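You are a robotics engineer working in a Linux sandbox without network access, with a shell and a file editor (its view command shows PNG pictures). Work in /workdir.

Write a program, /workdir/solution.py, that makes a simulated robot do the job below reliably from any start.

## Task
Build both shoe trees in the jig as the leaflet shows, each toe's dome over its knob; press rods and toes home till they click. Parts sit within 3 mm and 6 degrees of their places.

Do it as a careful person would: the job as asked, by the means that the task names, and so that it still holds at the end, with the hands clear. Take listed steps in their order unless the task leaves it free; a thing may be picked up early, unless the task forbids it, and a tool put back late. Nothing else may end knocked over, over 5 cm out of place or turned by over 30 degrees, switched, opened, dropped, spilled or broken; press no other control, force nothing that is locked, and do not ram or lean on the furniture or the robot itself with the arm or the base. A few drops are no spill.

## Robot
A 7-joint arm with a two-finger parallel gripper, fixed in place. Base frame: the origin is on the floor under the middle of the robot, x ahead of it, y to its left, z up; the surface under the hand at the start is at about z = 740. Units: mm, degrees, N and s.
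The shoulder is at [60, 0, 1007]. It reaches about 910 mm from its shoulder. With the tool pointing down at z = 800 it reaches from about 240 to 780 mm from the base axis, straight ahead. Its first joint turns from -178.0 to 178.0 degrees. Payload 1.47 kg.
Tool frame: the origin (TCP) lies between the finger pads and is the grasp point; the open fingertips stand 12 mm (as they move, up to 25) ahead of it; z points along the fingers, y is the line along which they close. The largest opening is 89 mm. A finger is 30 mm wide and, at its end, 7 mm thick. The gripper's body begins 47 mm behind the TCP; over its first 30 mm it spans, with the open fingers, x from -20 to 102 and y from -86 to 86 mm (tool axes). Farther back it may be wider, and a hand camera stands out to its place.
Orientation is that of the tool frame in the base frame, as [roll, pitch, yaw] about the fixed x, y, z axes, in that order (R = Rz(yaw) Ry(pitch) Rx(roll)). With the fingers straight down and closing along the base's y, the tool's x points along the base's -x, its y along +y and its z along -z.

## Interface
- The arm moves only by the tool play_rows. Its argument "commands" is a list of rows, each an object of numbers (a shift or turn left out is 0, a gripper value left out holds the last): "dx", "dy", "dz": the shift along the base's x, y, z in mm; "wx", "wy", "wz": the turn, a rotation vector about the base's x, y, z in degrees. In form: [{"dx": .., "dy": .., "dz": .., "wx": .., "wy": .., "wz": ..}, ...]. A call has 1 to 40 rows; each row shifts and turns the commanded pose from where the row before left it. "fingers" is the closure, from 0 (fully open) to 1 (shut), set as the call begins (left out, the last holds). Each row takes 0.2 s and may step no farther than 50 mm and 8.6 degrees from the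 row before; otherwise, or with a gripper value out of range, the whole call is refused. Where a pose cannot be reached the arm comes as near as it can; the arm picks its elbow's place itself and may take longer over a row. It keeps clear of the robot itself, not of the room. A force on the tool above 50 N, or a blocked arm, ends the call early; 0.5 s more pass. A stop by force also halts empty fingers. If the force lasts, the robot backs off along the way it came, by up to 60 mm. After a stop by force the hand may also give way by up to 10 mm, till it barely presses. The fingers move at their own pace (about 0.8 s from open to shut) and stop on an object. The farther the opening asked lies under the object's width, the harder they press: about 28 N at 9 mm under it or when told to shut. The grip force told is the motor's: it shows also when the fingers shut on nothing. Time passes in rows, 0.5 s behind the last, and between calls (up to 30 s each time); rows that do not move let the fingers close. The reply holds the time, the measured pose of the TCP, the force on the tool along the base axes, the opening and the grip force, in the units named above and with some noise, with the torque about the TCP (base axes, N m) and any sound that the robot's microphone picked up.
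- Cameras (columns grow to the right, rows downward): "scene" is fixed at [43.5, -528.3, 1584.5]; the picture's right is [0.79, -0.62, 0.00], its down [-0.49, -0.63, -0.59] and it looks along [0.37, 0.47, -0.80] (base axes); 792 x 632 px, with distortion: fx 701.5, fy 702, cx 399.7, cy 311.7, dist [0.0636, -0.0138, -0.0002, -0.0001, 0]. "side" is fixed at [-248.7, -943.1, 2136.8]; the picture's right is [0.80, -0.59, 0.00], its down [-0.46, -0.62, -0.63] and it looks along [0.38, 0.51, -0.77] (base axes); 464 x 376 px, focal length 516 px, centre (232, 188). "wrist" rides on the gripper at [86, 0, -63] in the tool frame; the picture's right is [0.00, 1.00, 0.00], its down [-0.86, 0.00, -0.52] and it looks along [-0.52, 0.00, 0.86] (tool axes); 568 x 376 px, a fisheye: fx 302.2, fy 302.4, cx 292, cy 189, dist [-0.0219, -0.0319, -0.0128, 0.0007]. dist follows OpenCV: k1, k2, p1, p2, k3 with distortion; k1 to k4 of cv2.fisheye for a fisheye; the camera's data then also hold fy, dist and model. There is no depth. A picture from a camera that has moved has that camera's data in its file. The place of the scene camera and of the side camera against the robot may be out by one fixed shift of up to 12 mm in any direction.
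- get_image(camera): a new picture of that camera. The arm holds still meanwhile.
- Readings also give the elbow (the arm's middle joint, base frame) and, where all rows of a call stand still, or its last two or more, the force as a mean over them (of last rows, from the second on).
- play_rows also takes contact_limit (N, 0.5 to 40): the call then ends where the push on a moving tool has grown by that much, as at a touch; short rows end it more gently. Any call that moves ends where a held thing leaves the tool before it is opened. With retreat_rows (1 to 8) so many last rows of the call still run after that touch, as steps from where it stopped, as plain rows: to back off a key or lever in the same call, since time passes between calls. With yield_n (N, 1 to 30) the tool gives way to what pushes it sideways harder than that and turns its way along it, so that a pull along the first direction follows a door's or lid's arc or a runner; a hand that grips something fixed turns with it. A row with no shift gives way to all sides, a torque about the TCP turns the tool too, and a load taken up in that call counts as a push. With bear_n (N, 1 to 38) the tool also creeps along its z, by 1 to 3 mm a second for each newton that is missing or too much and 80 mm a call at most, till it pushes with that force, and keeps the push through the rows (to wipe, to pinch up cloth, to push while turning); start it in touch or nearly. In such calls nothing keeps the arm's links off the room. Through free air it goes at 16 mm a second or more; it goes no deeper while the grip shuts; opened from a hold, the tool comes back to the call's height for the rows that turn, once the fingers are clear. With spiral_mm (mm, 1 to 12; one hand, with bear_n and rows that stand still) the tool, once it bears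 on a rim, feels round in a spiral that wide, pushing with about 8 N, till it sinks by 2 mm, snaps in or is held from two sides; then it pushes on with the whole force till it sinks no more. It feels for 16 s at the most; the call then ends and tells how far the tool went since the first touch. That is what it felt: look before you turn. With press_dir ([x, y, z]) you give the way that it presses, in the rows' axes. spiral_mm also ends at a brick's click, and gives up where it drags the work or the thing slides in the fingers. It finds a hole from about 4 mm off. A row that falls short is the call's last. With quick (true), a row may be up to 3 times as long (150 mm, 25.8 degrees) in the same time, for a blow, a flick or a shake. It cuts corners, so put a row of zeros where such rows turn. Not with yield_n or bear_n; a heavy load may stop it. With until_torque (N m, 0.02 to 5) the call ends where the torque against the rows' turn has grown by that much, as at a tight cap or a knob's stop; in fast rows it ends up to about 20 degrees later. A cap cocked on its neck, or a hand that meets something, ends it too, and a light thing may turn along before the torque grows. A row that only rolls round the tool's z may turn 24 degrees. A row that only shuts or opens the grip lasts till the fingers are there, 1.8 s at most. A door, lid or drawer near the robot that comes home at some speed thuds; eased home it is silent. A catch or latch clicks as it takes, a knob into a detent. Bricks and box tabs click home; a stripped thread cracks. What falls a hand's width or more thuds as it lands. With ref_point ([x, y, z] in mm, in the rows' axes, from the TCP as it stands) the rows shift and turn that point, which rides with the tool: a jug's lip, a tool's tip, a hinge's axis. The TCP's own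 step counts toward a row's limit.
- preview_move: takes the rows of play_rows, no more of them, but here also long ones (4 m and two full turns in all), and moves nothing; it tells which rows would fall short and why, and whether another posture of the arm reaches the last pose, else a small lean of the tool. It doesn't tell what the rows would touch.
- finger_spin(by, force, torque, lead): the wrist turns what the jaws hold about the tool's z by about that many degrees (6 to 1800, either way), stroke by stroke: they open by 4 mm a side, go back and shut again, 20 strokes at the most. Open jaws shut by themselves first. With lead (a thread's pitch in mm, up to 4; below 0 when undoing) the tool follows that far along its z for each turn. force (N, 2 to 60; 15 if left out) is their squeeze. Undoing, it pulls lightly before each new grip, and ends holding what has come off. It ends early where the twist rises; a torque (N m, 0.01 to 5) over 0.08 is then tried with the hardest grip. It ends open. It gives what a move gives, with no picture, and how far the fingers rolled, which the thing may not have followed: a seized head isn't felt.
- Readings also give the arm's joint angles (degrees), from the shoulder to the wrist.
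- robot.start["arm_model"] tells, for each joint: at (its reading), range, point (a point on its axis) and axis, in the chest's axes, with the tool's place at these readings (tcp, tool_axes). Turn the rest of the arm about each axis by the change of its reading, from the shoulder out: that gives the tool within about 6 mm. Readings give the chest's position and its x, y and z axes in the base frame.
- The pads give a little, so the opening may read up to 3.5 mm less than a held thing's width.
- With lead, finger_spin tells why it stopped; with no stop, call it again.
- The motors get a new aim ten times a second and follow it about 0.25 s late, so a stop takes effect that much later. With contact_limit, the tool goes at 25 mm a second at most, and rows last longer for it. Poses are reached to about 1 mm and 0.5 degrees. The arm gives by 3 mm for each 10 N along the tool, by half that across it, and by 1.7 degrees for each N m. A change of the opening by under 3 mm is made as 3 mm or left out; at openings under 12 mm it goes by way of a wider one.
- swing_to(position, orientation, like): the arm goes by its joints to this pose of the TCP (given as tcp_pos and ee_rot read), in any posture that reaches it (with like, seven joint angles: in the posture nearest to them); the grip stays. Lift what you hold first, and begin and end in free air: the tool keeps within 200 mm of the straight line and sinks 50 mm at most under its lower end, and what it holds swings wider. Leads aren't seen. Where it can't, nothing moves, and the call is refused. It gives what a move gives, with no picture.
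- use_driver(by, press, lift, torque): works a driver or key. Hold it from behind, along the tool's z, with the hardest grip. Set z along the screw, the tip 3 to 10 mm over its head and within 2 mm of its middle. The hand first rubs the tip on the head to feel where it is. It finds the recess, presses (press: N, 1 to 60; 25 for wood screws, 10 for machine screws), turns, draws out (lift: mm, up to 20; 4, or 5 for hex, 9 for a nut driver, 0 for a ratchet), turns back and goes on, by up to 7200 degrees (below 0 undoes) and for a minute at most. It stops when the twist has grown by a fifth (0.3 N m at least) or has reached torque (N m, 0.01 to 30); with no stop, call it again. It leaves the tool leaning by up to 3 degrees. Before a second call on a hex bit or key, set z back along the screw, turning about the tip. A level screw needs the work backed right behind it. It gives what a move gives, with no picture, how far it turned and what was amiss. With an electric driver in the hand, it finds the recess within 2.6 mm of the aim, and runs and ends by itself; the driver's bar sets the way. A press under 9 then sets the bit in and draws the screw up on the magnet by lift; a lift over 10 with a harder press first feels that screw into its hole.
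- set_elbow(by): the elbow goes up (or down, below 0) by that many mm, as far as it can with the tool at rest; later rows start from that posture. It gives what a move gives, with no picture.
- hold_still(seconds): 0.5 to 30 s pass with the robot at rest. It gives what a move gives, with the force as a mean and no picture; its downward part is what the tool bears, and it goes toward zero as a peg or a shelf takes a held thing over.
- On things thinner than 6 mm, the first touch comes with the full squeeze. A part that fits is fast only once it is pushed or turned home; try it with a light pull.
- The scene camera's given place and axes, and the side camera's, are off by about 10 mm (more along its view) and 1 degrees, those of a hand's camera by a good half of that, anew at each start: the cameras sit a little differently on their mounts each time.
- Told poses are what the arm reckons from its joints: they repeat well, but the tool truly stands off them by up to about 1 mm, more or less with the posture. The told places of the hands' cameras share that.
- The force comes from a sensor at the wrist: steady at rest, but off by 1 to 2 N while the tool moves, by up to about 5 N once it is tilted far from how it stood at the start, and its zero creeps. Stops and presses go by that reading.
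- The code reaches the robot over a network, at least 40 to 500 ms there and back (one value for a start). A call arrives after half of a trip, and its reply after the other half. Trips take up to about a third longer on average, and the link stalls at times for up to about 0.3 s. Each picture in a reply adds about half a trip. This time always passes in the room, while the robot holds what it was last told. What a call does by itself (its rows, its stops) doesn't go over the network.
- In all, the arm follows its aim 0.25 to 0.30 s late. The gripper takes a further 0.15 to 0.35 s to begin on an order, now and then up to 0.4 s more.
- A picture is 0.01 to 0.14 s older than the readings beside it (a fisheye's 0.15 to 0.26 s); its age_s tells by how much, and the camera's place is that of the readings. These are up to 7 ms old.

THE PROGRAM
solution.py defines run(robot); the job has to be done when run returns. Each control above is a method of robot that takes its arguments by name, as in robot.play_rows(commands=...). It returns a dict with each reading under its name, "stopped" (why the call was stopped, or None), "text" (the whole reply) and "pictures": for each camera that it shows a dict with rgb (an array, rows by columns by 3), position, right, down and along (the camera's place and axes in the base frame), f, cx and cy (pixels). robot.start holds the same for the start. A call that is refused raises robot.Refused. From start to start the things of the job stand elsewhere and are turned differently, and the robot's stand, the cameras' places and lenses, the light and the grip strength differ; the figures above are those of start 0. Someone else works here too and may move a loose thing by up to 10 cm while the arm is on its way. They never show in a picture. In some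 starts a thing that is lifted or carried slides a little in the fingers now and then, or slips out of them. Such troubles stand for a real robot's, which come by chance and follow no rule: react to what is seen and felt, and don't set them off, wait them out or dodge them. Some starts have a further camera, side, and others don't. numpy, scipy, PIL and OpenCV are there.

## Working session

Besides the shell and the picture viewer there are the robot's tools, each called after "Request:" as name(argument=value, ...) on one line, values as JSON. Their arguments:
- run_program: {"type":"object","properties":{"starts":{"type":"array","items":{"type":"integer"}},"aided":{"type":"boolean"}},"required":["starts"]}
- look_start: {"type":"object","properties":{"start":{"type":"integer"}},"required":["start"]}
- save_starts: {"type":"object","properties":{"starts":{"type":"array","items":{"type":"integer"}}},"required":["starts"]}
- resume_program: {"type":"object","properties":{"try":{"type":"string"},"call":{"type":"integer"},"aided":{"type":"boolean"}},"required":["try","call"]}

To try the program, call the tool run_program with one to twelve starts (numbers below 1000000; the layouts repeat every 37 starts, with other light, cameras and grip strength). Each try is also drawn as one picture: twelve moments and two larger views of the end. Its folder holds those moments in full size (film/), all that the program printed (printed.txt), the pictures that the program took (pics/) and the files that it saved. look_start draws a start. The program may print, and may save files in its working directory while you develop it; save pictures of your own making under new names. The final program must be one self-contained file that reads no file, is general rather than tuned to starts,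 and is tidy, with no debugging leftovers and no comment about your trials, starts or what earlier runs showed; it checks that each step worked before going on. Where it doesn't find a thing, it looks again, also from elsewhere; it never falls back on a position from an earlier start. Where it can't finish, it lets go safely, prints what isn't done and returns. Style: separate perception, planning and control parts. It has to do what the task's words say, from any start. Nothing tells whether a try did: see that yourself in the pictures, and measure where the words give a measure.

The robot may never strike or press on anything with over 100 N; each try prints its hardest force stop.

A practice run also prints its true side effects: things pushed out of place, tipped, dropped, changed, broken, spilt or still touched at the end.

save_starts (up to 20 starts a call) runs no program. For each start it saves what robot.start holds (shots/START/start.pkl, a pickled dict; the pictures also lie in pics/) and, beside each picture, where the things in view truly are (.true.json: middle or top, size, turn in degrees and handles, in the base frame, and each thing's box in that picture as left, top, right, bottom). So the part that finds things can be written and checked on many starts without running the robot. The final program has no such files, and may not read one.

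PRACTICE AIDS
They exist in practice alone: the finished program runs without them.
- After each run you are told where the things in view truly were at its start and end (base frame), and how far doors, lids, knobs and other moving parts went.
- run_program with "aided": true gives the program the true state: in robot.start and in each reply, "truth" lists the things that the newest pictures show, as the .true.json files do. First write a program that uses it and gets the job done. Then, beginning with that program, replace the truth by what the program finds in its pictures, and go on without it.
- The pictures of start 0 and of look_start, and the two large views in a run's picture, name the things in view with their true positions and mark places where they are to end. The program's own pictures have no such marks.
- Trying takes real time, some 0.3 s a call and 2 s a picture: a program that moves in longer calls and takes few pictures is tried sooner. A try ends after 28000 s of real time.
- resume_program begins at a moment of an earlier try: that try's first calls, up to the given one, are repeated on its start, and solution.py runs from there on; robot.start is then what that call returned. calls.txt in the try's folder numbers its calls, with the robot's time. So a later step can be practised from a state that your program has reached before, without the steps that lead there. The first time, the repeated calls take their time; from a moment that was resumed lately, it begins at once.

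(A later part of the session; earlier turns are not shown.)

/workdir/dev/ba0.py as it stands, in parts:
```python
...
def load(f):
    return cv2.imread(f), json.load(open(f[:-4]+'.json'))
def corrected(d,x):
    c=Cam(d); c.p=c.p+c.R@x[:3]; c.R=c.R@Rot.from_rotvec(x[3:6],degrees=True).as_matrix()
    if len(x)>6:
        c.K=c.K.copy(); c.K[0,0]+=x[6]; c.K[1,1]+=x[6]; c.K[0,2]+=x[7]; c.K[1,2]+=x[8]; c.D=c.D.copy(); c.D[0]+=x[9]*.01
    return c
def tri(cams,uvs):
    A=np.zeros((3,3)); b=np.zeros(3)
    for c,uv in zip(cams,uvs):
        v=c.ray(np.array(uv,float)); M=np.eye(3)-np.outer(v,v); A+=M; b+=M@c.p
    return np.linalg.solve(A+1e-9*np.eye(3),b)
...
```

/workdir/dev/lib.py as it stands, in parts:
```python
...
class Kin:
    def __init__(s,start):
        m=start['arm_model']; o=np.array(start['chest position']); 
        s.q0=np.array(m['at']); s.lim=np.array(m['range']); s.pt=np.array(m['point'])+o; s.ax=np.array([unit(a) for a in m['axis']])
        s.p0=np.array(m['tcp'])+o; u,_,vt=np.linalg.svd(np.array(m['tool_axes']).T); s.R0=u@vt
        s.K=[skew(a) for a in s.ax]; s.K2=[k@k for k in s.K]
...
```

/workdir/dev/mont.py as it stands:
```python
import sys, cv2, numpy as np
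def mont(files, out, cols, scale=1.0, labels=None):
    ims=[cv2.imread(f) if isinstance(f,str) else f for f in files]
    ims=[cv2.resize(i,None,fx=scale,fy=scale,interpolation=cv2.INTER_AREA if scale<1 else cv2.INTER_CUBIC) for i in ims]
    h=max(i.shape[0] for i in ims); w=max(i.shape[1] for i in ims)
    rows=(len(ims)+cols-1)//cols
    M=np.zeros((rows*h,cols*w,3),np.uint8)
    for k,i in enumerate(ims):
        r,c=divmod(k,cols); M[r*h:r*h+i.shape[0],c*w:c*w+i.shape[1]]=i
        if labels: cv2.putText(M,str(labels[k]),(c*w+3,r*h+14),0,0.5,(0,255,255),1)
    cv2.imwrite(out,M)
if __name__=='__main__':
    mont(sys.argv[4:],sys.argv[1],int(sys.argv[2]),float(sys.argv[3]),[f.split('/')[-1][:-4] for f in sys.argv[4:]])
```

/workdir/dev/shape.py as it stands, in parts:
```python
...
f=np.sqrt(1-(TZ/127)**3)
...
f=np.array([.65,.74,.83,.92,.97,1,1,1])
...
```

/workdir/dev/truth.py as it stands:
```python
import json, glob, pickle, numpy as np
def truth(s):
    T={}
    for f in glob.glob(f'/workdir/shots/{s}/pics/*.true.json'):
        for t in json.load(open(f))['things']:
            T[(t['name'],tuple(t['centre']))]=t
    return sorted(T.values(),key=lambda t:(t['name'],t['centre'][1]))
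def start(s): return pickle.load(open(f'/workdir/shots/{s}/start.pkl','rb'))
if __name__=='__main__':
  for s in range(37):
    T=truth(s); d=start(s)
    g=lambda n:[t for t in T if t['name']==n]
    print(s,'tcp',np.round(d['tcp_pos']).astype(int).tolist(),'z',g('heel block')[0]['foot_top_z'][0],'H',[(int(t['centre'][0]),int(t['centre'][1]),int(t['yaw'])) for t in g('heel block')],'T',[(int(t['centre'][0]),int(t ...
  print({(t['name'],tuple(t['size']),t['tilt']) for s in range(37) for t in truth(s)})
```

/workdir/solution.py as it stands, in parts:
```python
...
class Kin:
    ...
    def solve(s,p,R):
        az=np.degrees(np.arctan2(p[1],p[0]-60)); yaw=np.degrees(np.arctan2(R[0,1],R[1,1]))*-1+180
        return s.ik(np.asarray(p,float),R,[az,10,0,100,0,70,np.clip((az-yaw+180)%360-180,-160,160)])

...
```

```bash
cd /workdir; python3 - <<'E'
import sys; sys.path.insert(0,'dev')
from truth import *; from mont import mont; import cv2
ims=[];L=[]
for s in (0,2,5,6,8,11,14,20,27,33):
  for cam in ('wrist','scene'):
    im=cv2.GaussianBlur(start(s)['pictures'][cam]['rgb'].astype(np.float32),(0,0),1)+4
    a=np.log(im[...,0]/im[...,1]); b=np.log(im[...,2]/im[...,1]); m=im.max(2)>30
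    H=np.histogram2d(b[m],a[m],bins=(160,160),range=((-1.2,.6),(-.8,1.)))[0]
    C=np.stack([np.histogram2d(b[m],a[m],bins=(160,160),range=((-1.2,.6),(-.8,1.)),weights=im[...,c][m])[0]/(H+1e-6) for c in (2,1,0)],-1)
    C=C/(C.max(2,keepdims=True)+1e-6)*np.clip(np.log1p(H)/6,0,1)[...,None]*255
    C=cv2.resize(C.astype(np.uint8),None,fx=2,fy=2,interpolation=0)
    for v in np.arange(-1.2,1,.2):
        for u in np.arange(-.8,1.,.2): cv2.circle(C,(int((u+.8)/1.8*320),int((v+1.2)/1.8*320)),1,(0,255,255) if abs(u)<.01 or abs(v)<.01 else (90,90,90),-1)
    ims.append(C); L.append(f'{s} {cam} {int(np.median(im))}')
mont(ims[::2]+ims[1::2][:5],'out/m1.png',5,1,L[::2]+L[1::2][:5])
E
```

```text
(no output)
```

View /workdir/out/m1.png

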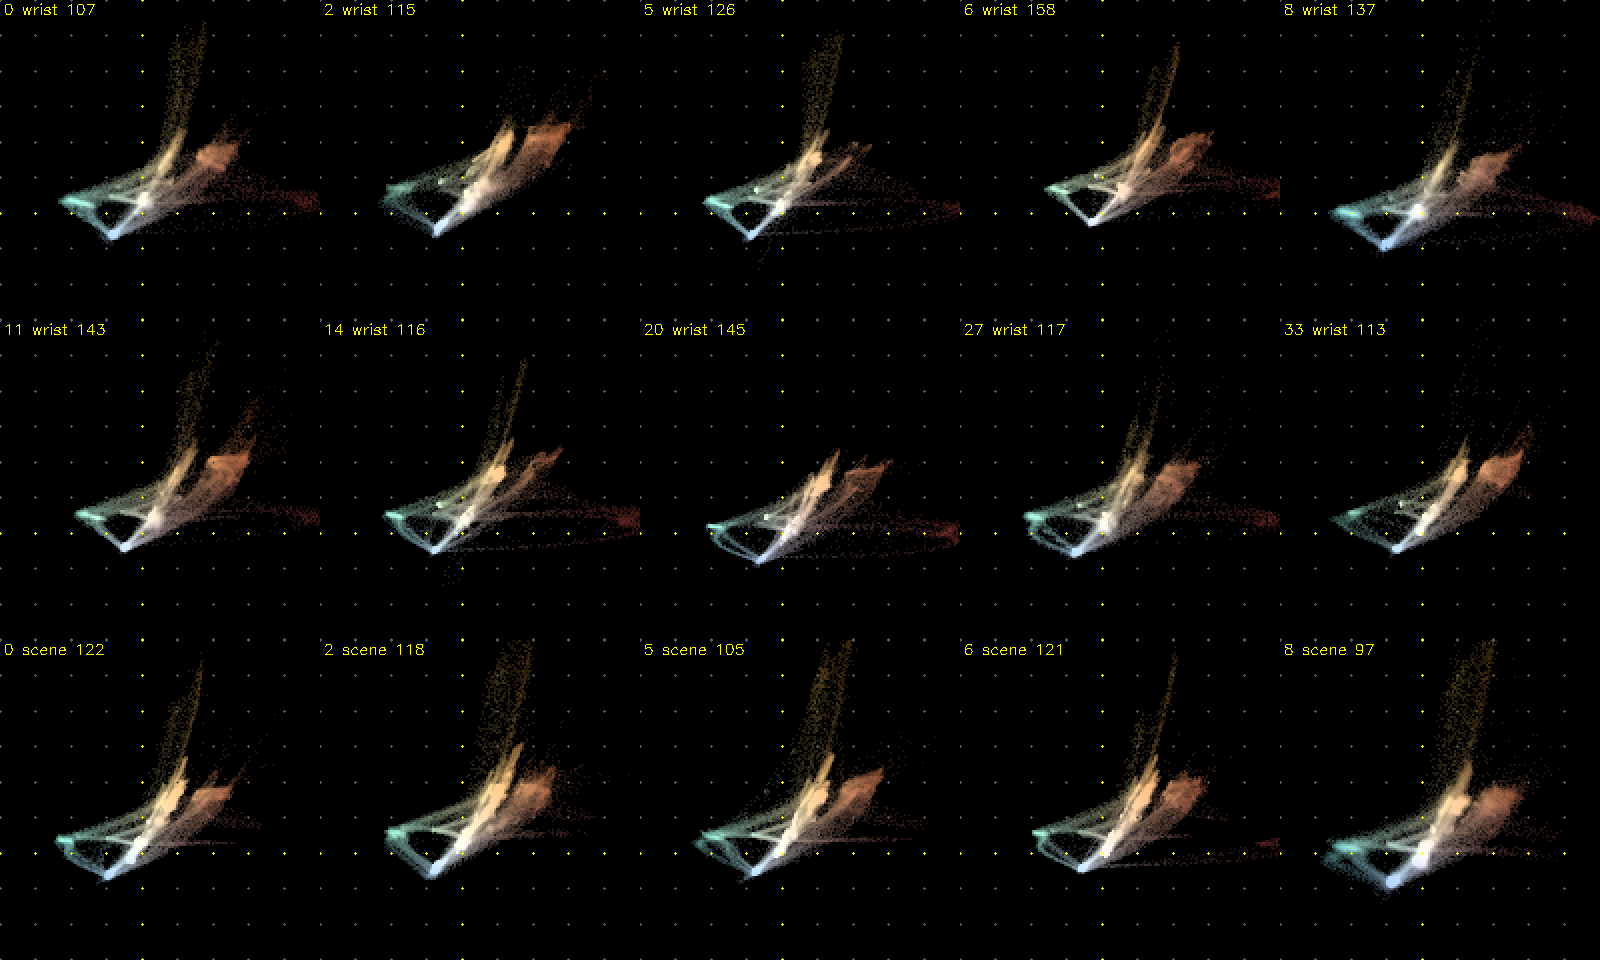

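```bash
cd /workdir; python3 - <<'E'
import sys; sys.path.insert(0,'dev')
from shape import *
m=np.array([9.28,0.33,12.81,-0.51,0.49,0.18])
def pt(*obs):
    C=[corrected(load(f'runs/004_start0/pics/{n}_wrist.png')[1],m) for n,_,_ in obs]; return tri(C,[(567-(u%966)/1.7,375-(v%639)/1.7) for _,u,v in obs]).round(1)
print(pt(('028',345,63),('024',1087,107)),pt(('017',1568,702),('021',718,722),('024',1887,152)))
print(pt(('003',352,572),('007',1078,528)),pt(('014',1589,1181),('010',822,1145),('007',1897,468)))
E
mkdir -p src; cat > src/a_base.py <<'E'
"""Builds a pair of shoe trees in their jig: heels, rods, springs, ferrules, toes.

Lengths are in mm, angles in degrees, forces in N. A pose is a 4 x 4 matrix in the base frame.
The file has five parts: geometry, the things, perception, planning, control, and last the job.
"""
import itertools
from dataclasses import dataclass, field, replace

import cv2
import numpy as np
from scipy.ndimage import gaussian_filter1d
from scipy.spatial import ConvexHull
from scipy.spatial.transform import Rotation

# ======================================================================================
# Geometry
# ======================================================================================

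X, Y, Z = np.eye(3)


def unit(v):
    v = np.asarray(v, float)
    return v / (np.linalg.norm(v, axis=-1, keepdims=True) + 1e-12)


def wrap(angle):
    return (angle + 180.0) % 360.0 - 180.0


def frame(rotation=None, position=(0, 0, 0)):
    pose = np.eye(4)
    if rotation is not None:
        pose[:3, :3] = rotation
    pose[:3, 3] = position
    return pose


def shift(x=0.0, y=0.0, z=0.0):
    return frame(position=(x, y, z))


def turn(axis, angle=1.0):
    """The turn about an axis by its length times the angle."""
    return frame(cv2.Rodrigues(np.radians(np.asarray(axis, float) * angle))[0])


def nudge(step):
    """The pose made of a shift (first three numbers) and a rotation vector (last three)."""
    return shift(*step[:3]) @ turn(step[3:6])


def inverse(pose):
    return frame(pose[:3, :3].T, -pose[:3, :3].T @ pose[:3, 3])


def apply(pose, points):
    return np.asarray(points, float) @ pose[:3, :3].T + pose[:3, 3]


def moved(pose, by):
    return shift(*by) @ pose


def turned_about(pose, point, rotation_vector):
    return shift(*point) @ turn(rotation_vector) @ shift(*-np.asarray(point)) @ pose


def rotation_between(start, end):
    """The rotation vector, in base axes, that turns one pose's axes into the other's."""
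    return Rotation.from_matrix(end[:3, :3] @ start[:3, :3].T).as_rotvec(degrees=True)


def angle_between(a, b):
    return np.degrees(np.arccos(np.clip(unit(a) @ unit(b), -1, 1)))


def heading(vector):
    return np.degrees(np.arctan2(vector[1], vector[0]))


def distance(a, b):
    return np.linalg.norm(np.asarray(a, float) - b)
E
cat > src/b_things.py <<'E'


# ======================================================================================
# The things: their shapes, in their own frames
# ======================================================================================

TABLE_Z = 740.0
HOLE_X = 14.0                  # the two holes of a heel or toe lie this far to either side
SOCKET_X = 75.0                # likewise the two sockets of the jig
ROD_LENGTH, SPRING_LENGTH, FERRULE_LENGTH = 109.0, 45.0, 12.0
HEEL_HEIGHT = 70.0
RACK_HEIGHT = 28.0
RACK_PLACES = (-60.0, -20.0, 20.0, 60.0)
RACK_ROW = 24.0
JIG = dict(length=260.0, width=110.0, plate=12.0, rim=49.0, half=37.0, flat=-31.0, round=36.0)


def d_section(half_width, flat, dome, z, count=40):
    """A D-shaped outline at height z, flat towards -y and domed towards +y."""
    t = np.arange(count) * 2 * np.pi / count
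    power = np.where(np.sin(t) >= 0, 0.84, 0.41)
    x = np.sign(np.cos(t)) * np.abs(np.cos(t)) ** power
    y = 0.29 + np.where(np.sin(t) >= 0, 0.71, -0.29) * np.abs(np.sin(t)) ** power
    return np.c_[half_width * x, flat + (dome - flat) * y, np.full(count, z)]


def circle(radius, z, count=20):
    t = np.arange(count) * 2 * np.pi / count
    return np.c_[radius * np.cos(t), radius * np.sin(t), np.full(count, z)]


def rectangle(half_x, half_y, z):
    return np.array([[half_x, half_y, z], [-half_x, half_y, z], [-half_x, -half_y, z], [half_x, -half_y, z]])


def lathe(*profile):
    return np.vstack([circle(radius, z) for radius, z in profile])


@dataclass
class Marking:
    """A closed outline on a face, seen only from the side that the face's normal points to."""
    corners: np.ndarray
    normal: np.ndarray
    cue: str


@dataclass(eq=False)
class Shape:
    """What is known of a kind of thing: convex solids and markings to see, boxes to keep clear of."""
    name: str
    solids: list
    boxes: list
    markings: list = field(default_factory=list)
    colours: tuple = ()
    rests: dict = field(default_factory=dict)
    round: bool = False

    def __post_init__(self):
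        self.points = np.vstack([points for points, _ in self.solids])
        self.centre = (self.solids[0][0].min(0) + self.solids[0][0].max(0)) / 2
        self.radius = np.linalg.norm(self.points - self.centre, axis=1).max()

    def resting(self, rest, x, y, yaw):
        """The pose in which the thing rests on the table with its centre over (x, y)."""
        pose = turn(Z, yaw) @ self.rests[rest] @ shift(*-self.centre)
        return moved(pose, (x, y, TABLE_Z - apply(pose, self.points)[:, 2].min()))


def holes(z, normal):
    return [Marking(circle(3.75, z, 16) + side * HOLE_X * X, normal, 'dark') for side in (-1, 1)]


def make_heel():
    """Origin between the holes on top, +y towards the knob."""
    levels = ((-70, 17.8, -15.5, 15.8), (-66, 21.0, -18.3, 18.7), (-60, 23.6, -19.8, 21.8), (-50, 25.8, -20.7, 24.4),
              (-40, 26.9, -21.0, 25.9), (0, 27.0, -21.0, 26.0))
    body = np.vstack([d_section(half, flat, dome, z) for z, half, flat, dome in levels])
    knob = apply(shift(z=-14) @ turn(X, -90), lathe((2.8, 30.5), (6.5, 35.0), (6.5, 37.5), (4.5, 39.5)))
    return Shape('heel', [(body, 'wood'), (knob, 'brass')],
                 [((-27, -21, -70), (27, 26, 0)), ((-7, 26, -21), (7, 40, -7))], holes(0, Z), ('wood', 'brass'),
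                 {'upright': np.eye(4), 'upside down': turn(X, 180), 'on its flat': turn(X, 90),
                  'on its left': turn(Y, 90), 'on its right': turn(Y, -90)})


def make_toe():
    """Origin between the holes in its foot, +y towards the dome, +z towards the tip."""
    levels = ((0, 38.9, -20.8, 25.9), (30, 38.9, -20.9, 25.6), (45, 38.9, -20.8, 23.3), (60, 37.9, -20.7, 20.0),
              (75, 35.9, -20.4, 16.2), (90, 32.4, -19.8, 12.2), (100, 29.3, -19.2, 9.2), (110, 24.6, -18.4, 5.8),
              (117, 19.9, -17.3, 2.7), (122, 14.8, -16.1, -0.3), (125, 9.6, -14.1, -3.4), (126, 6.8, -13.0, -5.4))
    body = np.vstack([d_section(half, flat, dome, z) for z, half, flat, dome in levels])

    def slot(x, y_low, y_high, normal):
        corners = [[x - 1.75, y_low, 45], [x + 1.75, y_low, 45], [x + 1.75, y_high, 85], [x - 1.75, y_high, 85]]
        return Marking(np.array(corners), unit(normal), 'dark')

    slots = [slot(x, -20.6, -19.5, -Y) for x in (-20, 20)]
    slots += [slot(x, 19.6, 9.2, (x / 45, 1, 0.26)) for x in (-20, 20)]
    return Shape('toe', [(body, 'wood')], [((-39, -21, 0), (39, 26, 70)), ((-36, -21, 70), (36, 17, 126))],
                 holes(0, -Z) + slots, ('wood',),
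                 {'upright': np.eye(4), 'on its dome': turn(X, -103.5), 'on its sole': turn(X, 90)})


def make_round(name, radius, length, bevel, cue, colours, markings=()):
    """A turned part: origin in the middle, z along its axis."""
    half = length / 2
    body = lathe((radius - bevel, -half), (radius, bevel - half), (radius, half - bevel), (radius - bevel, half))
    return Shape(name, [(body, cue)], [((-radius, -radius, -half), (radius, radius, half))], list(markings), colours,
                 {'upright': np.eye(4), 'lying': turn(X, 90)}, round=True)


def make_jig():
    """Origin on the table under its middle, +y towards the sockets' round sides."""
    half_x, half_y = JIG['length'] / 2, JIG['width'] / 2
    plate = np.vstack([rectangle(half_x, half_y, z) for z in (0, JIG['plate'])])
    solids, boxes, rims = [(plate, 'green')], [((-half_x, -half_y, 0), (half_x, half_y, JIG['plate']))], []
    for x in (-SOCKET_X, SOCKET_X):
        foot, rim = (d_section(JIG['half'], JIG['flat'], JIG['round'], z) + x * X for z in (JIG['plate'], JIG['rim']))
        solids.append((np.vstack([foot, rim]), 'beige'))
        boxes.append((foot.min(0), rim.max(0)))
    return Shape('jig', solids, boxes, rims, ('green', 'beige'), {'upright': np.eye(4)})


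def make_rack():
    """Origin on the table under its middle, the springs' row towards +y."""
    block = np.vstack([rectangle(85, 45, z) for z in (0, RACK_HEIGHT)])
    return Shape('rack', [(block, 'beige')], [((-85, -45, 0), (85, 45, RACK_HEIGHT))], [], ('beige', 'brass'),
                 {'upright': np.eye(4)})


HEEL, TOE, JIG_SHAPE, RACK = make_heel(), make_toe(), make_jig(), make_rack()
ROD = make_round('rod', 3.5, ROD_LENGTH, 1.5, 'brass', ('brass',))
SPRING = make_round('spring', 6.8, SPRING_LENGTH, 0.5, 'any', ('grey', 'dark'))
FERRULE = make_round('ferrule', 8.0, FERRULE_LENGTH, 0.6, 'dark', ('dark',))


@dataclass(eq=False)
class Thing:
    shape: Shape
    pose: np.ndarray
    fitted: bool = False

    @property
    def centre(self):
        return apply(self.pose, self.shape.centre)
E
cat > src/c_see.py <<'E'


# ======================================================================================
# Perception
# ======================================================================================

MOUNT = frame(np.array([[0, -0.85604, -0.51691], [1, 0, 0], [0, -0.51691, 0.85604]]), (86.2, 0, -63.7))


def fingertip(opening):
    """How far the fingertips stand ahead of the TCP; they swing forward as they shut."""
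    return float(np.interp(opening, (0, 10, 22, 45, 67, 89), (23.5, 24.0, 24.2, 22.7, 18.3, 11.5)))


class Lens:
    """Maps points in a camera's frame to pixels, and pixels to rays."""

    def __init__(self, data):
        self.focal = np.array([data['f'], data.get('fy', data['f'])])
        self.middle = np.array([data['cx'], data['cy']])
        self.fisheye = data.get('model') == 'fisheye'
        dist = np.asarray(data.get('dist', np.zeros(5)), float)
        self.terms = np.r_[dist[3::-1], 1] if self.fisheye else np.r_[dist[4], dist[1], dist[0], 1]

    def project(self, points):
        off_axis = np.hypot(points[..., 0], points[..., 1]) + 1e-9
        r = np.minimum(np.arctan2(off_axis, points[..., 2]), 1.25)
        r = r if self.fisheye else np.tan(r)
        return points[..., :2] * (r * np.polyval(self.terms, r * r) / off_axis)[..., None] * self.focal + self.middle

    def rays(self, pixels):
        xy = (np.asarray(pixels, float) - self.middle) / self.focal
        seen = np.linalg.norm(xy, axis=-1, keepdims=True) + 1e-9
        r = seen
        for _ in range(8):
            r = np.minimum(seen / np.polyval(self.terms, r * r), 1.25)
        angle = r if self.fisheye else np.arctan(r)
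        return np.concatenate([xy / seen * np.sin(angle), np.cos(angle)], -1)


class Picture:
    """One picture with its camera's pose, and which of its pixels show the room and not the hand."""

    def __init__(self, data, tool=None, opening=None, mount_error=np.eye(4)):
        self.rgb = np.asarray(data['rgb'], np.float32)
        self.lens = Lens(data)
        axes = Rotation.from_matrix(np.array([data['right'], data['down'], data['along']]).T).as_matrix()
        self.told = frame(axes, data['position'])
        self.tool = None
        if tool is not None:
            self.tool = frame(axes @ MOUNT[:3, :3].T, tool[:3, 3])
            self.told = self.tool @ MOUNT
        self.opening = opening
        self._masks = None
        self.correct(mount_error)

    def correct(self, mount_error):
        self.pose = self.told @ mount_error
        self.eye = self.pose[:3, 3]
        self.clear = np.ones(self.rgb.shape[:2], np.uint8)
        if self.lens.fisheye:
            rows, columns = np.indices(self.clear.shape)
            self.clear[np.hypot(columns - self.lens.middle[0], rows - self.lens.middle[1]) > 283] = 0
        if self.tool is not None:
            self._hide_fingers()

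    def _hide_fingers(self):
        tip, inner = fingertip(self.opening), self.opening / 2
        parts = (((inner, inner + 7), (tip - 45, tip)), ((inner, inner + 13), (tip - 45, tip - 15)),
                 ((inner, inner + 24), (tip - 60, tip - 36)))
        for side, (ys, zs) in itertools.product((-1, 1), parts):
            corners = itertools.product((-16, 0, 16), side * np.array(ys), np.linspace(*zs, 4))
            self.hide(apply(self.tool, list(corners)))

    def hide(self, points, margin=2):
        """Takes the outline of a convex solid out of the clear pixels."""
        outline = cv2.convexHull(self.project(points).round().astype(np.int32))
        cv2.fillConvexPoly(self.clear, outline, 0)
        cv2.polylines(self.clear, [outline], True, 0, 2 * margin + 1)

    def project(self, points):
        return self.lens.project(apply(inverse(self.pose), points))

    def on_level(self, pixels, z):
        """Where the rays through these pixels meet the level plane at height z."""
        rays = self.lens.rays(pixels) @ self.pose[:3, :3].T
        return self.eye + rays * ((z - self.eye[2]) / np.minimum(rays[..., 2:], -1e-3))

    def sample(self, image, pixels, outside=0):
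        columns, rows = np.moveaxis(np.rint(pixels).astype(int), -1, 0)
        inside = (columns >= 0) & (columns < image.shape[1]) & (rows >= 0) & (rows < image.shape[0])
        return np.where(inside, image[rows * inside, columns * inside], outside)

    def shows(self, points):
        return self.sample(self.clear, self.project(points)) > 0

    def mask(self, *colours):
        if self._masks is None:
            self._masks = colour_masks(self.rgb)
        return np.any([self._masks[colour] for colour in colours], axis=0)


def colour_masks(rgb):
    """Sorts pixels by their colour against that of the blue table top, which takes out the light's tint."""
    logs = np.log(cv2.GaussianBlur(rgb, (0, 0), 0.9) + 4)
    red, blue, light = logs[..., 0] - logs[..., 1], logs[..., 2] - logs[..., 1], logs.mean(2)
    bluish = (blue - red > 0.1) & (blue > -0.02) & (red > -0.33) & (light > 3.8)
    if bluish.sum() > 500:
        bluish &= blue - red > np.percentile((blue - red)[bluish], 90) - 0.1
        red, blue, level = red - np.median(red[bluish]), blue - np.median(blue[bluish]), np.median(light[bluish])
    else:
        red, blue, level = red + 0.17, blue - 0.12, np.median(light)
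    table = (np.hypot(red, blue) < 0.09) & (light > level - 0.6)
    weight = cv2.blur(table.astype(np.float32), (61, 61))
    around = (cv2.blur(light * table, (61, 61)) + 0.02 * level) / (weight + 0.02)
    ruddy = red > 0.19 - 0.55 * blue
    dark = (light < around - 0.42) & (np.hypot(red - 0.08, blue + 0.08) < 0.2)
    return dict(table=table & ~dark, dark=dark,
                green=(red < -0.08) & (blue < -0.09) & (red + blue < -0.27),
                wood=ruddy & (red > 0.33) & (red < 0.4 - 1.1 * blue),
                beige=~ruddy & (red > 0.2) & (blue < -0.3) & (blue > -0.68),
                brass=~ruddy & (red > 0.1) & (blue <= -0.68),
                grey=~table & ~dark & (np.hypot(red - 0.15, blue + 0.15) < 0.14))


# ---- Fitting a shape to the edges in pictures ----------------------------------------

# For each cue, the weights of log red, green and blue in a measure that falls across its outline.
CUES = dict(wood=(1, -1, 0), green=(-1, 1, 0), beige=(0.6, 0.2, -0.8), brass=(0, 0.6, -0.6),
            dark=(-0.15, -0.15, -0.15), any=(0, 0, 0))


def rim_of(points, eye):
    """The corners of a convex solid that make its outline as seen from the eye, in order."""
    ahead = unit(points.mean(0) - eye)
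    right = unit(np.cross(ahead, X if abs(ahead[0]) < 0.7 else Y))
    rays = points - eye
    flat = np.c_[rays @ right, rays @ np.cross(ahead, right)] / np.maximum(rays @ ahead, 1.0)[:, None]
    return points[cv2.convexHull(np.float32(flat * 1000), returnPoints=False).ravel()]


def along_loop(corners, step=None, count=None):
    """Evenly spaced points on a closed outline, with its direction at each."""
    sides = np.roll(corners, -1, 0) - corners
    ends = np.cumsum(np.linalg.norm(sides, axis=1) + 1e-9)
    count = count or max(8, int(ends[-1] / step))
    at = (np.arange(count) + 0.5) * ends[-1] / count
    side = np.searchsorted(ends, at)
    direction = unit(sides[side])
    return corners[side] + sides[side] - direction * (ends[side] - at)[:, None], direction


def behind(points, rim, eye):
    """Which of the points lie, as seen from the eye, inside the outline given by a rim."""
    planes = unit(np.cross(rim - eye, np.roll(rim, -1, 0) - eye))
    planes *= np.sign(planes @ (rim.mean(0) - eye))[:, None]
    return (unit(points - eye) @ planes.T).min(1) > -0.006


def model_edges(shape, eye):
    """Points on the edges that show from the eye, each edge's direction, a point inside it, and its cue."""
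    step = max(0.012 * distance(eye, shape.centre), 1.0)
    rims = [rim_of(points, eye) for points, _ in shape.solids]
    found = []
    for k, (solid, cue) in enumerate(shape.solids):
        points, directions = along_loop(rims[k], step)
        keep = np.ones(len(points), bool)
        for other in set(range(len(rims))) - {k}:
            if other > 0 or shape is HEEL:
                keep &= ~behind(points, rims[other], eye)
        found.append((points[keep], directions[keep], solid.mean(0), cue))
    for marking in shape.markings:
        middle = marking.corners.mean(0)
        if unit(eye - middle) @ marking.normal > 0.3:
            found.append((*along_loop(marking.corners, step * 0.7), middle, marking.cue))
    return [np.vstack([np.broadcast_to(CUES[part[3]] if k == 3 else part[k], part[0].shape) for part in found])
            for k in range(4)]


def find_edges(picture, pixels, normals, cues, reach):
    """Looks along each normal for the edge that suits the cue: its offset in pixels, and whether there is one."""
    steps = np.arange(-reach - 3, reach + 3.01, 0.5)
    grid = (pixels[:, None] + normals[:, None] * steps[None, :, None]).astype(np.float32)
    across = (normals[:, None, ::-1] * (1, -1)).astype(np.float32)
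    colours = sum(cv2.remap(picture.rgb, grid + k * across, None, cv2.INTER_LINEAR, borderMode=cv2.BORDER_REPLICATE)
                  for k in (-1, 0, 1)) / 3
    slope = np.linalg.norm(gaussian_filter1d(colours, 1.5, axis=1, order=1), axis=2)
    logs = np.log(gaussian_filter1d(colours, 1.0, axis=1) + 6)
    change = logs[:, 2:-10] - logs[:, 10:-2]
    fall = np.where(cues.any(1)[:, None], np.einsum('nsc,nc->ns', change, cues), np.abs(change).mean(2) / 2)
    inner = slope[:, 6:-6]
    peaks = (inner >= slope[:, 5:-7]) & (inner >= slope[:, 7:-5]) & (fall > 0.05)
    merit = peaks * np.sqrt(inner) * np.minimum(fall, 0.25) * (1 - 0.5 * (steps[6:-6] / reach) ** 2)
    best, rows = merit.argmax(1) + 6, np.arange(len(pixels))
    left, top, right = slope[rows, best - 1], slope[rows, best], slope[rows, best + 1]
    offsets = steps[best] + 0.5 * np.clip(0.5 * (left - right) / (left - 2 * top + right - 1e-9), -1, 1)
    return offsets, (merit.max(1) > 0) & (picture.sample(picture.clear, pixels + normals * offsets[:, None]) > 0)


@dataclass
class Match:
    """The edges of one shape found in one picture."""
    points: np.ndarray
    pixels: np.ndarray
    normals: np.ndarray
    sought: int


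def match_edges(picture, shape, in_camera, reach):
    points, directions, insides, cues = model_edges(shape, inverse(in_camera)[:3, 3])
    pixels, ahead, inside = (picture.lens.project(apply(in_camera, p)) for p in (points, points + 0.2 * directions, insides))
    normals = unit((ahead - pixels)[:, ::-1] * (1, -1))
    normals *= np.where(np.sum(normals * (pixels - inside), 1) < 0, -1, 1)[:, None]
    seen = np.all([picture.sample(picture.clear, pixels + k * normals) > 0 for k in (-2, 0, 2)], axis=0)
    points, pixels, normals, cues = points[seen], pixels[seen], normals[seen], cues[seen]
    if not seen.any():
        return Match(points, pixels, normals, 0)
    offsets, found = find_edges(picture, pixels, normals, cues, reach)
    return Match(points[found], (pixels + normals * offsets[:, None])[found], normals[found], len(points))


@dataclass
class Fit:
    values: np.ndarray
    support: float             # the share of the edges in view that were found where they should be
    edges: int                 # how many edge points those are
    spread: np.ndarray


def fit_edges(sightings, in_cameras, spreads, reaches, start=None):
    """Finds the parameters that lay each (picture, shape) sighting on its edges.

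    in_cameras(values) gives each shape's pose in its camera; spreads tells how far each value may be from 0.
    """
    spreads = np.asarray(spreads, float)
    values = np.zeros(len(spreads)) if start is None else np.array(start, float)

    def misses(at):
        return np.concatenate([np.sum((picture.lens.project(apply(pose, match.points)) - match.pixels) * match.normals, 1)
                               for (picture, _), pose, match in zip(sightings, in_cameras(at), matches)])

    for reach in reaches:
        matches = [match_edges(picture, shape, pose, reach) for (picture, shape), pose in zip(sightings, in_cameras(values))]
        miss = misses(values)
        slopes = np.array([(misses(values + 0.01 * step) - miss) / 0.01 for step in np.eye(len(values))]).T
        step = np.zeros(len(values))
        for scale in np.geomspace(reach / 2, max(0.5, reach / 6), 5):
            weights = 1 / (1 + ((miss + slopes @ step) / scale) ** 2) / max(1.0, reach / 4) ** 2
            firmness = slopes.T @ (slopes * weights[:, None]) + np.diag(spreads ** -2.0)
            step = -np.linalg.solve(firmness, slopes.T @ (weights * miss) + values / spreads ** 2)
        values = values + step
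    good = float(np.sum(1 / (1 + (misses(values) / 1.5) ** 4)))
    return Fit(values, good / max(1, sum(match.sought for match in matches)), int(good),
               np.sqrt(np.diag(np.linalg.inv(firmness))))


ON_TABLE = (30, 30, 0.3, 0.1, 0.1, 30)


def refine(pictures, shape, pose, spreads=ON_TABLE, reaches=(10, 5, 3, 2), axes=np.eye(4)):
    """Improves a pose by shifts along, and turns about, the given axes through the shape's centre."""
    pivot = frame(axes[:3, :3], apply(pose, shape.centre))
    rest = inverse(pivot) @ pose
    to_cameras = [inverse(picture.pose) @ pivot for picture in pictures]
    fit = fit_edges([(picture, shape) for picture in pictures],
                    lambda values: [to_camera @ nudge(values) @ rest for to_camera in to_cameras], spreads, reaches)
    return pivot @ nudge(fit.values) @ rest, fit


def calibrate(pictures, jig_pose, mount_error):
    """Finds how the hand's camera sits on its mount, and the jig's pose, from several pictures of the jig."""
    known = np.r_[mount_error[:3, 3], rotation_between(np.eye(4), mount_error)]
    views = [inverse(picture.told) @ jig_pose for picture in pictures]

    def in_cameras(values):
        return [inverse(nudge(values[:6] + values[12 + 6 * k:18 + 6 * k])) @ view @ nudge(values[6:12])
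                for k, view in enumerate(views)]

    spreads = np.r_[10, 10, 10, 1, 1, 1, 30, 30, 1.0, 0.05, 0.05, 10, np.tile([0.3, 0.3, 0.3, 0.04, 0.04, 0.04], len(views))]
    fit = fit_edges([(picture, JIG_SHAPE) for picture in pictures], in_cameras, spreads, (30, 20, 10, 5, 3, 2, 2),
                    np.r_[known, np.zeros(len(spreads) - 6)])
    return nudge(fit.values[:6]), jig_pose @ nudge(fit.values[6:12]), fit


# ---- Finding things without knowing where they are -----------------------------------

def blobs(mask, smallest):
    """The connected patches of a mask, each with its holes filled, as (pixels, outline)."""
    closed = cv2.morphologyEx(mask.astype(np.uint8), cv2.MORPH_CLOSE, np.ones((3, 3), np.uint8))
    for outline in cv2.findContours(closed, cv2.RETR_EXTERNAL, cv2.CHAIN_APPROX_NONE)[0]:
        if cv2.contourArea(outline) >= smallest:
            yield cv2.drawContours(np.zeros_like(closed), [outline], -1, 1, -1)


def guesses(picture, patch, shape, rests, count):
    """The resting poses of a shape whose outlines lie best on a patch's rim."""
    unknown = picture.clear == 0
    inward = cv2.distanceTransform(patch, cv2.DIST_L2, 3)
    outward = cv2.distanceTransform(((patch == 0) & ~unknown).astype(np.uint8), cv2.DIST_L2, 3)
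    inside = np.argwhere(patch)[:, ::-1]
    middle = inside.mean(0)
    stride = max(1, int(np.sqrt(len(inside)) / 14))
    seeds = inside[(inside % stride == 0).all(1)]
    size = shape.radius * picture.lens.focal[0] / distance(picture.eye, picture.on_level(middle, TABLE_Z))
    cost = np.where(unknown, 0.1, np.minimum(inward / size, 0.2) + np.minimum(2 * outward / size, 0.6))
    found = []
    for rest in rests:
        height = apply(shape.resting(rest, 0, 0, 0), shape.centre)[2]
        spot = picture.on_level(middle, height)
        for yaw in range(0, 360 if not shape.round else 180 if rest == 'lying' else 1, 12):
            rim = rim_of(apply(shape.resting(rest, *spot[:2], yaw), shape.points), picture.eye)
            outline = along_loop(picture.project(rim), count=36)[0] - middle
            costs = picture.sample(cost, seeds[:, None] + outline, 0.15).mean(1)
            found.append((costs.min(), rest, *picture.on_level(seeds[costs.argmin()], height)[:2], yaw))
    chosen = []
    for guess in sorted(found):
        if all(other[1] != guess[1] or abs(wrap(other[4] - guess[4])) > 30 for other in chosen):
            chosen.append(guess)
    return [(guess[0], guess[1], shape.resting(*guess[1:])) for guess in chosen[:count]]


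def find_jig(picture):
    """The best pose for the jig in a picture, with its fit; None where nothing green is of its size."""
    green = picture.mask('green') & (picture.clear > 0)
    near_green = cv2.dilate(green.astype(np.uint8), np.ones((7, 7), np.uint8))
    best = None
    for patch in blobs(near_green, 300):
        spots = picture.on_level(np.argwhere((patch > 0) & green)[:, ::-1], TABLE_Z + JIG['plate'])
        middle, sides, angle = cv2.minAreaRect(np.float32(spots[:, :2]))
        if not (150 < max(sides) < 330 and 70 < min(sides) < 170):
            continue
        for yaw in angle + np.array([0, 180]) + (90 if sides[1] > sides[0] else 0):
            pose, fit = refine([picture], JIG_SHAPE, shift(*middle, TABLE_Z) @ turn(Z, yaw),
                               (30, 30, 10, 0.5, 0.5, 20), (16, 8, 4, 3, 2))
            if best is None or fit.support > best[1].support:
                best = shift(*pose[:2, 3], TABLE_Z) @ turn(Z, heading(pose[:, 0])), fit
    return best
E
cat > dev/build.py <<'E'
import glob,sys
def source(extra=None,parts=None):
    s=''.join(open(f).read() for f in sorted(glob.glob('/workdir/src/?_*.py')) if parts is None or f.split('/')[-1][0] in parts)
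    return s+('\n\n'+open(extra).read() if extra else '')
if __name__=='__main__':
    open('/workdir/solution.py','w').write(source(sys.argv[1] if len(sys.argv)>1 else None))
E
cat > dev/S.py <<'E'
import sys,glob,json,pickle,time; sys.path.insert(0,'/workdir/dev')
import build
open('/workdir/dev/_sol.py','w').write(build.source())
from _sol import *
import _sol
from mont import mont
from truth import truth,start
np.set_printoptions(suppress=True,precision=2,linewidth=200)
def draw(pic,items,k=1,gain=1.0):
    im=cv2.resize(np.clip(pic.rgb[...,::-1]*gain,0,255).astype(np.uint8),None,fx=k,fy=k,interpolation=cv2.INTER_CUBIC)
    cs=cv2.findContours(cv2.resize(1-pic.clear,None,fx=k,fy=k,interpolation=0),cv2.RETR_LIST,cv2.CHAIN_APPROX_NONE)[0]; cv2.drawContours(im,cs,-1,(90,0,90),1)
    for shape,pose in items:
        P=model_edges(shape,apply(inverse(pose),pic.eye))[0]
        for u in pic.project(apply(pose,P)): cv2.circle(im,tuple((((u+.5)*k-.5)*16).astype(int)),10,(0,255,0),-1,cv2.LINE_AA,4)
    return im
def tool_of(r): return frame(Rotation.from_euler('xyz',r['ee_rot'],degrees=True).as_matrix(),r['tcp_pos'])
E
python3 - <<'E'
import sys; sys.path.insert(0,'dev')
from S import *
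ims=[]
for s in range(37):
    d=start(s); o=[]
    for c in ('scene','wrist','side'):
        p=Picture(d['pictures'][c],*((tool_of(d),d['gripper_width']) if c=='wrist' else ())); t=time.time(); r=find_jig(p)
        o.append(None if r is None else (r[0][:2,3].round().astype(int).tolist(),int(heading(r[0][:,0])),round(r[1].support,2)))
    print(s,*o)
E
```

```text
[ 797.4  167.2 1008.1] [ 800.1 -231.7 1007.5]
[648.  162.5 747.1] [ 661.8 -257.8  744. ]
0 ([463, -42], 89, 0.98) ([440, -61], 89, 0.97) ([441, -61], 90, 0.97)
1 ([643, -59], 90, 0.93) ([641, -50], 89, 0.88) ([647, -49], 90, 0.96)
2 ([329, 403], 135, 0.99) ([360, 415], 134, 0.99) ([346, 402], 134, 1.0)
3 ([404, 364], 135, 0.98) ([426, 359], 134, 0.92) ([427, 357], 135, 0.92)
4 ([381, 389], 135, 0.98) ([400, 390], 134, 0.96) ([406, 385], 134, 0.85)
5 ([375, 325], 134, 0.94) ([387, 316], 135, 0.96) ([373, 355], 134, 0.91)
6 ([465, -105], 88, 0.99) ([448, -95], 90, 0.96) ([453, -111], 89, 0.97)
7 ([471, 0], 89, 0.99) ([440, 6], 90, 0.98) ([444, 2], 89, 0.94)
8 ([446, -29], 89, 0.99) ([459, -2], 89, 0.99) ([451, 3], 90, 0.99)
9 ([373, 331], 135, 0.8) ([389, 313], 134, 0.96) ([411, 316], 135, 0.97)
10 ([514, 366], 135, 0.99) ([495, 348], 134, 0.97) ([517, 340], 134, 0.96)
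11 ([466, -124], 88, 0.98) ([453, -105], 89, 0.98) ([449, -107], 89, 1.0)
12 ([322, 428], 137, 0.9) ([357, 434], 134, 0.95) ([360, 432], 135, 1.0)
13 ([465, 382], 134, 0.98) ([455, 386], 134, 0.86) ([461, 392], 135, 0.9)
14 ([353, 437], 134, 0.97) ([356, 428], 134, 0.89) ([351, 434], 135, 0.98)
15 ([402, 349], 136, 0.98) ([423, 360], 135, 0.99) ([445, 346], 133, 0.98)
16 ([503, 356], 135, 0.98) ([493, 355], 134, 0.97) None
17 ([388, 325], 135, 0.86) ([390, 321], 135, 0.96) ([400, 316], 134, 1.0)
18 ([468, 241], 136, 0.98) ([457, 248], 134, 0.96) ([462, 243], 134, 0.96)
19 ([420, 367], 135, 0.96) ([421, 351], 134, 0.99) ([423, 368], 135, 0.96)
20 ([374, 404], 135, 0.98) ([389, 388], 135, 0.98) ([394, 394], 135, 0.99)
21 ([416, 353], 136, 0.99) ([424, 352], 134, 0.96) ([426, 387], 135, 0.96)
22 ([469, 378], 135, 0.99) ([452, 392], 135, 0.84) ([460, 389], 134, 1.0)
23 ([470, 243], 134, 0.99) ([460, 253], 134, 0.98) ([461, 248], 135, 0.9)
24 ([404, 419], 135, 0.99) ([425, 419], 134, 0.97) ([434, 410], 134, 0.97)
25 ([480, -202], 89, 0.99) ([499, -197], 89, 0.96) ([498, -191], 89, 0.72)
26 ([365, 457], 135, 0.99) ([385, 466], 135, 0.98) ([380, 455], 134, 0.99)
27 ([490, 43], 90, 0.98) ([499, 48], 89, 0.97) ([500, 25], 88, 1.0)
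28 ([457, -152], 90, 0.99) ([458, -156], 89, 0.97) ([465, -139], 90, 1.0)
29 ([415, 365], 135, 0.95) ([419, 359], 135, 0.97) ([422, 354], 135, 1.0)
30 ([596, 52], 90, 0.99) ([608, 50], 89, 0.98) ([607, 75], 90, 0.97)
31 ([433, -135], 90, 0.99) ([452, -150], 89, 0.99) ([444, -145], 90, 0.97)
32 ([446, 50], 89, 0.96) ([443, 54], 90, 0.97) ([471, 39], 90, 0.99)
33 ([415, 362], 135, 0.94) ([430, 366], 133, 0.77) ([447, 366], 134, 0.94)
34 ([548, -32], 90, 0.97) ([550, -51], 89, 0.94) ([559, -31], 89, 0.93)
35 ([479, 310], 134, 0.99) ([460, 320], 134, 0.92) ([457, 340], 134, 0.99)
36 ([398, 318], 134, 0.98) ([387, 317], 134, 0.95) ([378, 327], 135, 0.93)
```

```bash
cd /workdir; cat > src/d_plan.py <<'E'


# ======================================================================================
# Planning
# ======================================================================================

class ArmModel:
    """The arm's kinematics, with the elbow kept on top."""

    def __init__(self, start):
        model = start['arm_model']
        chest = frame(np.array(start['chest axes']).T, start['chest position'])
        self.zero = np.array(model['at'])
        self.points = apply(chest, model['point'])
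        self.axes = unit(np.array(model['axis']) @ chest[:3, :3].T)
        self.tool = chest @ frame(Rotation.from_matrix(np.array(model['tool_axes']).T).as_matrix(), model['tcp'])
        self.shoulder = self.points[0]
        # Well inside the joints' ranges, and short of a stretched elbow.
        self.low, self.high = (np.array(model['range']) + (12, -12)).T
        self.low[3], self.high[3] = 36.0, 170.0
        self.low[4], self.high[4] = -125.0, 125.0

    def forward(self, joints):
        """The tool's pose, and a point on and the direction of each joint's axis."""
        rotation, offset = np.eye(3), np.zeros(3)
        points, axes = np.empty((7, 3)), np.empty((7, 3))
        for k, angle in enumerate(np.radians(joints - self.zero)):
            points[k], axes[k] = rotation @ self.points[k] + offset, rotation @ self.axes[k]
            rotation = rotation @ cv2.Rodrigues(self.axes[k] * angle)[0]
            offset = points[k] - rotation @ self.points[k]
        return frame(rotation, offset) @ self.tool, points, axes

    def _descend(self, pose, joints):
        joints = np.array(joints, float)
        joints[2] = 0.0
        for _ in range(40):
            reached, points, axes = self.forward(joints)
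            error = np.r_[(pose - reached)[:3, 3] / 300, cv2.Rodrigues(pose[:3, :3] @ reached[:3, :3].T)[0].ravel()]
            if np.abs(error).max() < 5e-4:
                joints[6] = wrap(joints[6])
                return joints if np.all((joints >= self.low) & (joints <= self.high)) else None
            slopes = np.vstack([np.cross(axes, reached[:3, 3] - points).T / 300, axes.T])
            slopes[:, 2] = 0
            step = slopes.T @ np.linalg.solve(slopes @ slopes.T + 1e-4 * np.eye(6), error)
            joints += np.degrees(step) * min(1.0, 0.5 / (np.abs(step).max() + 1e-9))
            joints[3] = max(joints[3], self.low[3] - 5)
        return None

    def solve(self, pose, near=None):
        """Joint angles that reach a pose, next to the given ones if any; None if it is out of reach."""
        wrist = apply(pose, (0, 0, -247)) - self.shoulder
        if np.linalg.norm(wrist) > 730:
            return None
        if near is not None:
            return self._descend(pose, near)
        bearing = heading(wrist)
        roll = wrap(bearing - heading(pose[:, 1]) - 90)
        for twist, bend in ((0, 60), (60, 60), (-60, 60), (0, -30)):
            joints = self._descend(pose, (bearing, 20, 0, 110, twist, bend, roll))
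            if joints is not None:
                return joints
        return None

    def strain(self, joints):
        """A cost for postures near a joint's end, a stretched elbow or a straight wrist."""
        return (max(0, abs(joints[6]) - 125) / 30 + max(0, 55 - joints[3]) / 15 + max(0, joints[3] - 155) / 15
                + max(0, 18 - abs(joints[5])) / 10 + max(0, abs(joints[4]) - 80) / 30)


def finger_balls(opening):
    """Balls (x, y, z, radius) in the tool frame that fill the fingers."""
    tip, inner = fingertip(opening), opening / 2
    balls = []
    for side in (-1, 1):
        balls += [(x, side * (inner + 3.5), tip - z, 3.5) for x in (-13, -6, 0, 6, 13) for z in (3.2, 10, 16)]
        balls += [(x, side * (inner + 6.5), tip - z, 6.5) for x in (-9, 0, 9) for z in (22, 32)]
    return np.array(balls)


def body_balls(opening):
    """Likewise for the fingers' links, the gripper's body, the camera and the wrist."""
    tip, inner = fingertip(opening), opening / 2
    balls = [(0, 0, -135, 45), (0, 0, -175, 48), (0, 0, -215, 46), (0, 0, -260, 50), (88, 0, -68, 21), (60, 0, -98, 14)]
    for side in (-1, 1):
        balls += [(x, side * (inner + 11), tip - 45, 9) for x in (-7, 7)]
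        balls += [(0, side * (inner + 28), tip - 60, 13), (0, side * (inner / 2 + 40), -80, 14), (0, side * 50, -165, 14)]
        balls += [(0, side * y, -67, 20) for y in (9, 28)] + [(0, side * 22, -100, 30)]
        balls += [(-50, side * 12, z, 19) for z in (-88, -120)]
    return np.array(balls, float)


class Obstacles:
    """Boxes above the table that the hand and what it holds keep clear of."""

    def __init__(self, things):
        boxes = [(inverse(thing.pose @ shift(*(np.add(low, high) / 2))), np.subtract(high, low) / 2)
                 for thing in things for low, high in thing.shape.boxes]
        self.to_boxes = np.array([box[0] for box in boxes])
        self.halves = np.array([box[1] for box in boxes])

    def clearance(self, pose, balls, table=True):
        centres = apply(pose, balls[:, :3])
        local = centres @ self.to_boxes[:, :3, :3].transpose(0, 2, 1) + self.to_boxes[:, None, :3, 3]
        excess = np.abs(local) - self.halves[:, None]
        gaps = (np.linalg.norm(np.maximum(excess, 0), axis=2) + np.minimum(excess.max(2), 0)).min(0)
        return ((np.minimum(gaps, centres[:, 2] - TABLE_Z) if table else gaps) - balls[:, 3]).min()


class Router:
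    """Finds ways through free air."""

    def __init__(self, arm):
        self.arm = arm

    def clearance(self, joints, obstacles, balls):
        pose, points, _ = self.arm.forward(joints)
        forearm = np.c_[np.linspace(points[4], points[3], 5), np.full(5, 55.0)]
        return min(obstacles.clearance(pose, balls), obstacles.clearance(np.eye(4), forearm))

    def raised(self, joints, height):
        """A posture with the tool turned alike but lifted to a height, drawn in as far as reach demands."""
        pose = self.arm.forward(joints)[0]
        inward = unit((self.arm.shoulder - pose[:3, 3]) * (1, 1, 0))
        for pull in (0, 20, 45, 80, 130, -40, -90):
            found = self.arm.solve(moved(pose, max(0, height - pose[2, 3]) * Z + pull * inward), joints)
            if found is not None and abs(found[6] - joints[6]) < 90:
                return found
        return joints

    def route(self, start, goal, obstacles, balls):
        """Postures along the lowest clear way from one posture to another; None if there is none."""
        ends = [min(self.clearance(joints, obstacles, balls), 25) - 2 for joints in (start, goal)]
        places = [self.arm.forward(joints)[0][:3, 3] for joints in (start, goal)]
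        for height in (0, 860, 900, 940, 980, 1030, 1080, 1140, 1200):
            stations = [start, self.raised(start, height), self.raised(goal, height), goal] if height else [start, goal]
            way = np.vstack([np.linspace(a, b, 2 + int(np.abs(a - b).max() / 1.5)) for a, b in zip(stations, stations[1:])])
            for joints in way:
                place = self.arm.forward(joints)[0][:3, 3]
                needed = min(22, *(end + distance(place, at) / 10 for end, at in zip(ends, places)))
                if self.clearance(joints, obstacles, balls) < needed:
                    break
            else:
                return way
        return None


def tool_down(yaw, lean=0.0):
    """The tool pointing down with its camera towards the yaw, and leaning its fingers that way by so much."""
    return turn(Z, yaw) @ turn(Y, -lean) @ turn(X, 180)


def looking_at(target, yaw, lean, range_):
    """The tool's pose that has a point in the middle of the hand camera's picture."""
    tool = tool_down(yaw, lean)
    return moved(tool, target - apply(tool @ MOUNT, (0, 0, range_)))
E
cat > src/e_control.py <<'E'


# ======================================================================================
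# Control
# ======================================================================================

class Trouble(Exception):
    """A step did not go as planned."""


class Hand:
    """Moves the robot and keeps its latest readings."""

    def __init__(self, robot):
        self.robot = robot
        self.mount_error = np.eye(4)
        self._read(robot.start)

    def _read(self, reply):
        self.reply = reply
        self.pose = frame(Rotation.from_euler('xyz', reply['ee_rot'], degrees=True).as_matrix(), reply['tcp_pos'])
        self.joints = np.array(reply['joint angles'])
        self.opening = reply['gripper_width']
        return reply

    def rows(self, steps, **options):
        """Plays steps (shift and rotation vector each), in as many calls as it takes; tells why it stopped."""
        rows = [dict(zip(('dx', 'dy', 'dz', 'wx', 'wy', 'wz'), map(float, step))) for step in steps]
        for first in range(0, len(rows), 40):
            if self._read(self.robot.play_rows(commands=rows[first:first + 40], **options))['stopped']:
                break
        return self.reply['stopped']

    def follow(self, poses, stride=40.0, **options):
        """Goes along closely spaced poses from where the tool stands, easing in and out."""
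        def step(a, b):
            return np.r_[(b - a)[:3, 3], rotation_between(a, b)]

        poses = [self.pose, *poses]
        steps = [step(a, b) for a, b in zip(poses, poses[1:])]
        effort = np.cumsum([0] + [max(np.linalg.norm(s[:3]) / stride, np.linalg.norm(s[3:]) / 7.5) + 1e-6 for s in steps])
        pace = np.ones(int(np.ceil(effort[-1])) + 1)
        pace[[0, -1]] = 0.5
        stations = [self.pose]
        for at in np.cumsum(pace) / pace.sum() * effort[-1]:
            k = min(np.searchsorted(effort, at), len(steps)) - 1
            part = steps[k] * (at - effort[k]) / (effort[k + 1] - effort[k])
            stations.append(moved(turned_about(poses[k], poses[k][:3, 3], part[3:]), part[:3]))
        return self.rows([step(a, b) for a, b in zip(stations, stations[1:])] + [np.zeros(6)], **options)

    def line(self, pose, stride=20.0, **options):
        return self.follow([pose], stride, **options)

    def settle(self, pose, within=0.3):
        """Takes out what is left between the tool and the pose that it was sent to."""
        for _ in range(3):
            if distance(pose[:3, 3], self.pose[:3, 3]) < within and np.linalg.norm(rotation_between(self.pose, pose)) < 0.2:
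                break
            self.line(pose)

    def set_opening(self, opening):
        self.rows([np.zeros(6)] * 3, fingers=float(np.clip(1 - opening / 88.8, 0, 1)))

    def swing(self, pose, joints):
        angles = Rotation.from_matrix(pose[:3, :3]).as_euler('xyz', degrees=True)
        self._read(self.robot.swing_to(position=pose[:3, 3].tolist(), orientation=angles.tolist(), like=joints.tolist()))

    def picture(self):
        data = self.robot.get_image(camera='wrist')['pictures']['wrist']
        return Picture(data, self.pose, self.opening, self.mount_error)
E
cat > dev/x1.py <<'E'
import pickle
def run(robot):
    hand=Hand(robot); arm=ArmModel(robot.start); router=Router(arm)
    jig=find_jig(Picture(robot.start['pictures']['scene']))[0]
    obs=Obstacles([Thing(JIG_SHAPE,jig)])
    hand.line(moved(hand.pose,(0,0,1130-hand.pose[2,3])),40)
    away=heading(-jig[:,1]); c=jig[:3,3]+25*Z
    P=looking_at(c,away,25,400); hand.swing(P,arm.solve(P))
    log=[]
    def go(P):
        q=arm.solve(P)
        if q is None: print('no ik'); return
        way=router.route(hand.joints,q,obs,np.vstack([finger_balls(89),body_balls(89)]))
        t=hand.reply['t']; s=hand.follow([arm.forward(j)[0] for j in way[1:-1]]+[P])
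        print(s,round(hand.reply['t']-t,1),(hand.pose-P)[:3,3].round(1),rotation_between(P,hand.pose).round(2),q.round(),hand.joints)
        if len(log)<2:
            for i in range(2):
                hand.rows([np.zeros(6)]); print('   zero',(hand.pose-P)[:3,3].round(1),rotation_between(P,hand.pose).round(2))
            for i in range(2):
                hand.line(P); print('   fix',(hand.pose-P)[:3,3].round(1),rotation_between(P,hand.pose).round(2))
        d=robot.get_image(camera='wrist')['pictures']['wrist']; log.append((d,hand.pose,hand.opening))
    for yaw,lean,r in ((0,25,400),(-140,0,230),(-80,0,230),(0,25,210),(0,0,230),(80,0,230),(140,0,230),(140,-20,230)):
        go(looking_at(c,away+yaw,lean,r))
    for x in (-400,-200,0,200,400):
        go(looking_at(apply(jig,(x,20,0)),away,25,400))
    pickle.dump(log,open('log.pkl','wb'))
E
python3 dev/build.py dev/x1.py
```

```text
(no output)
```

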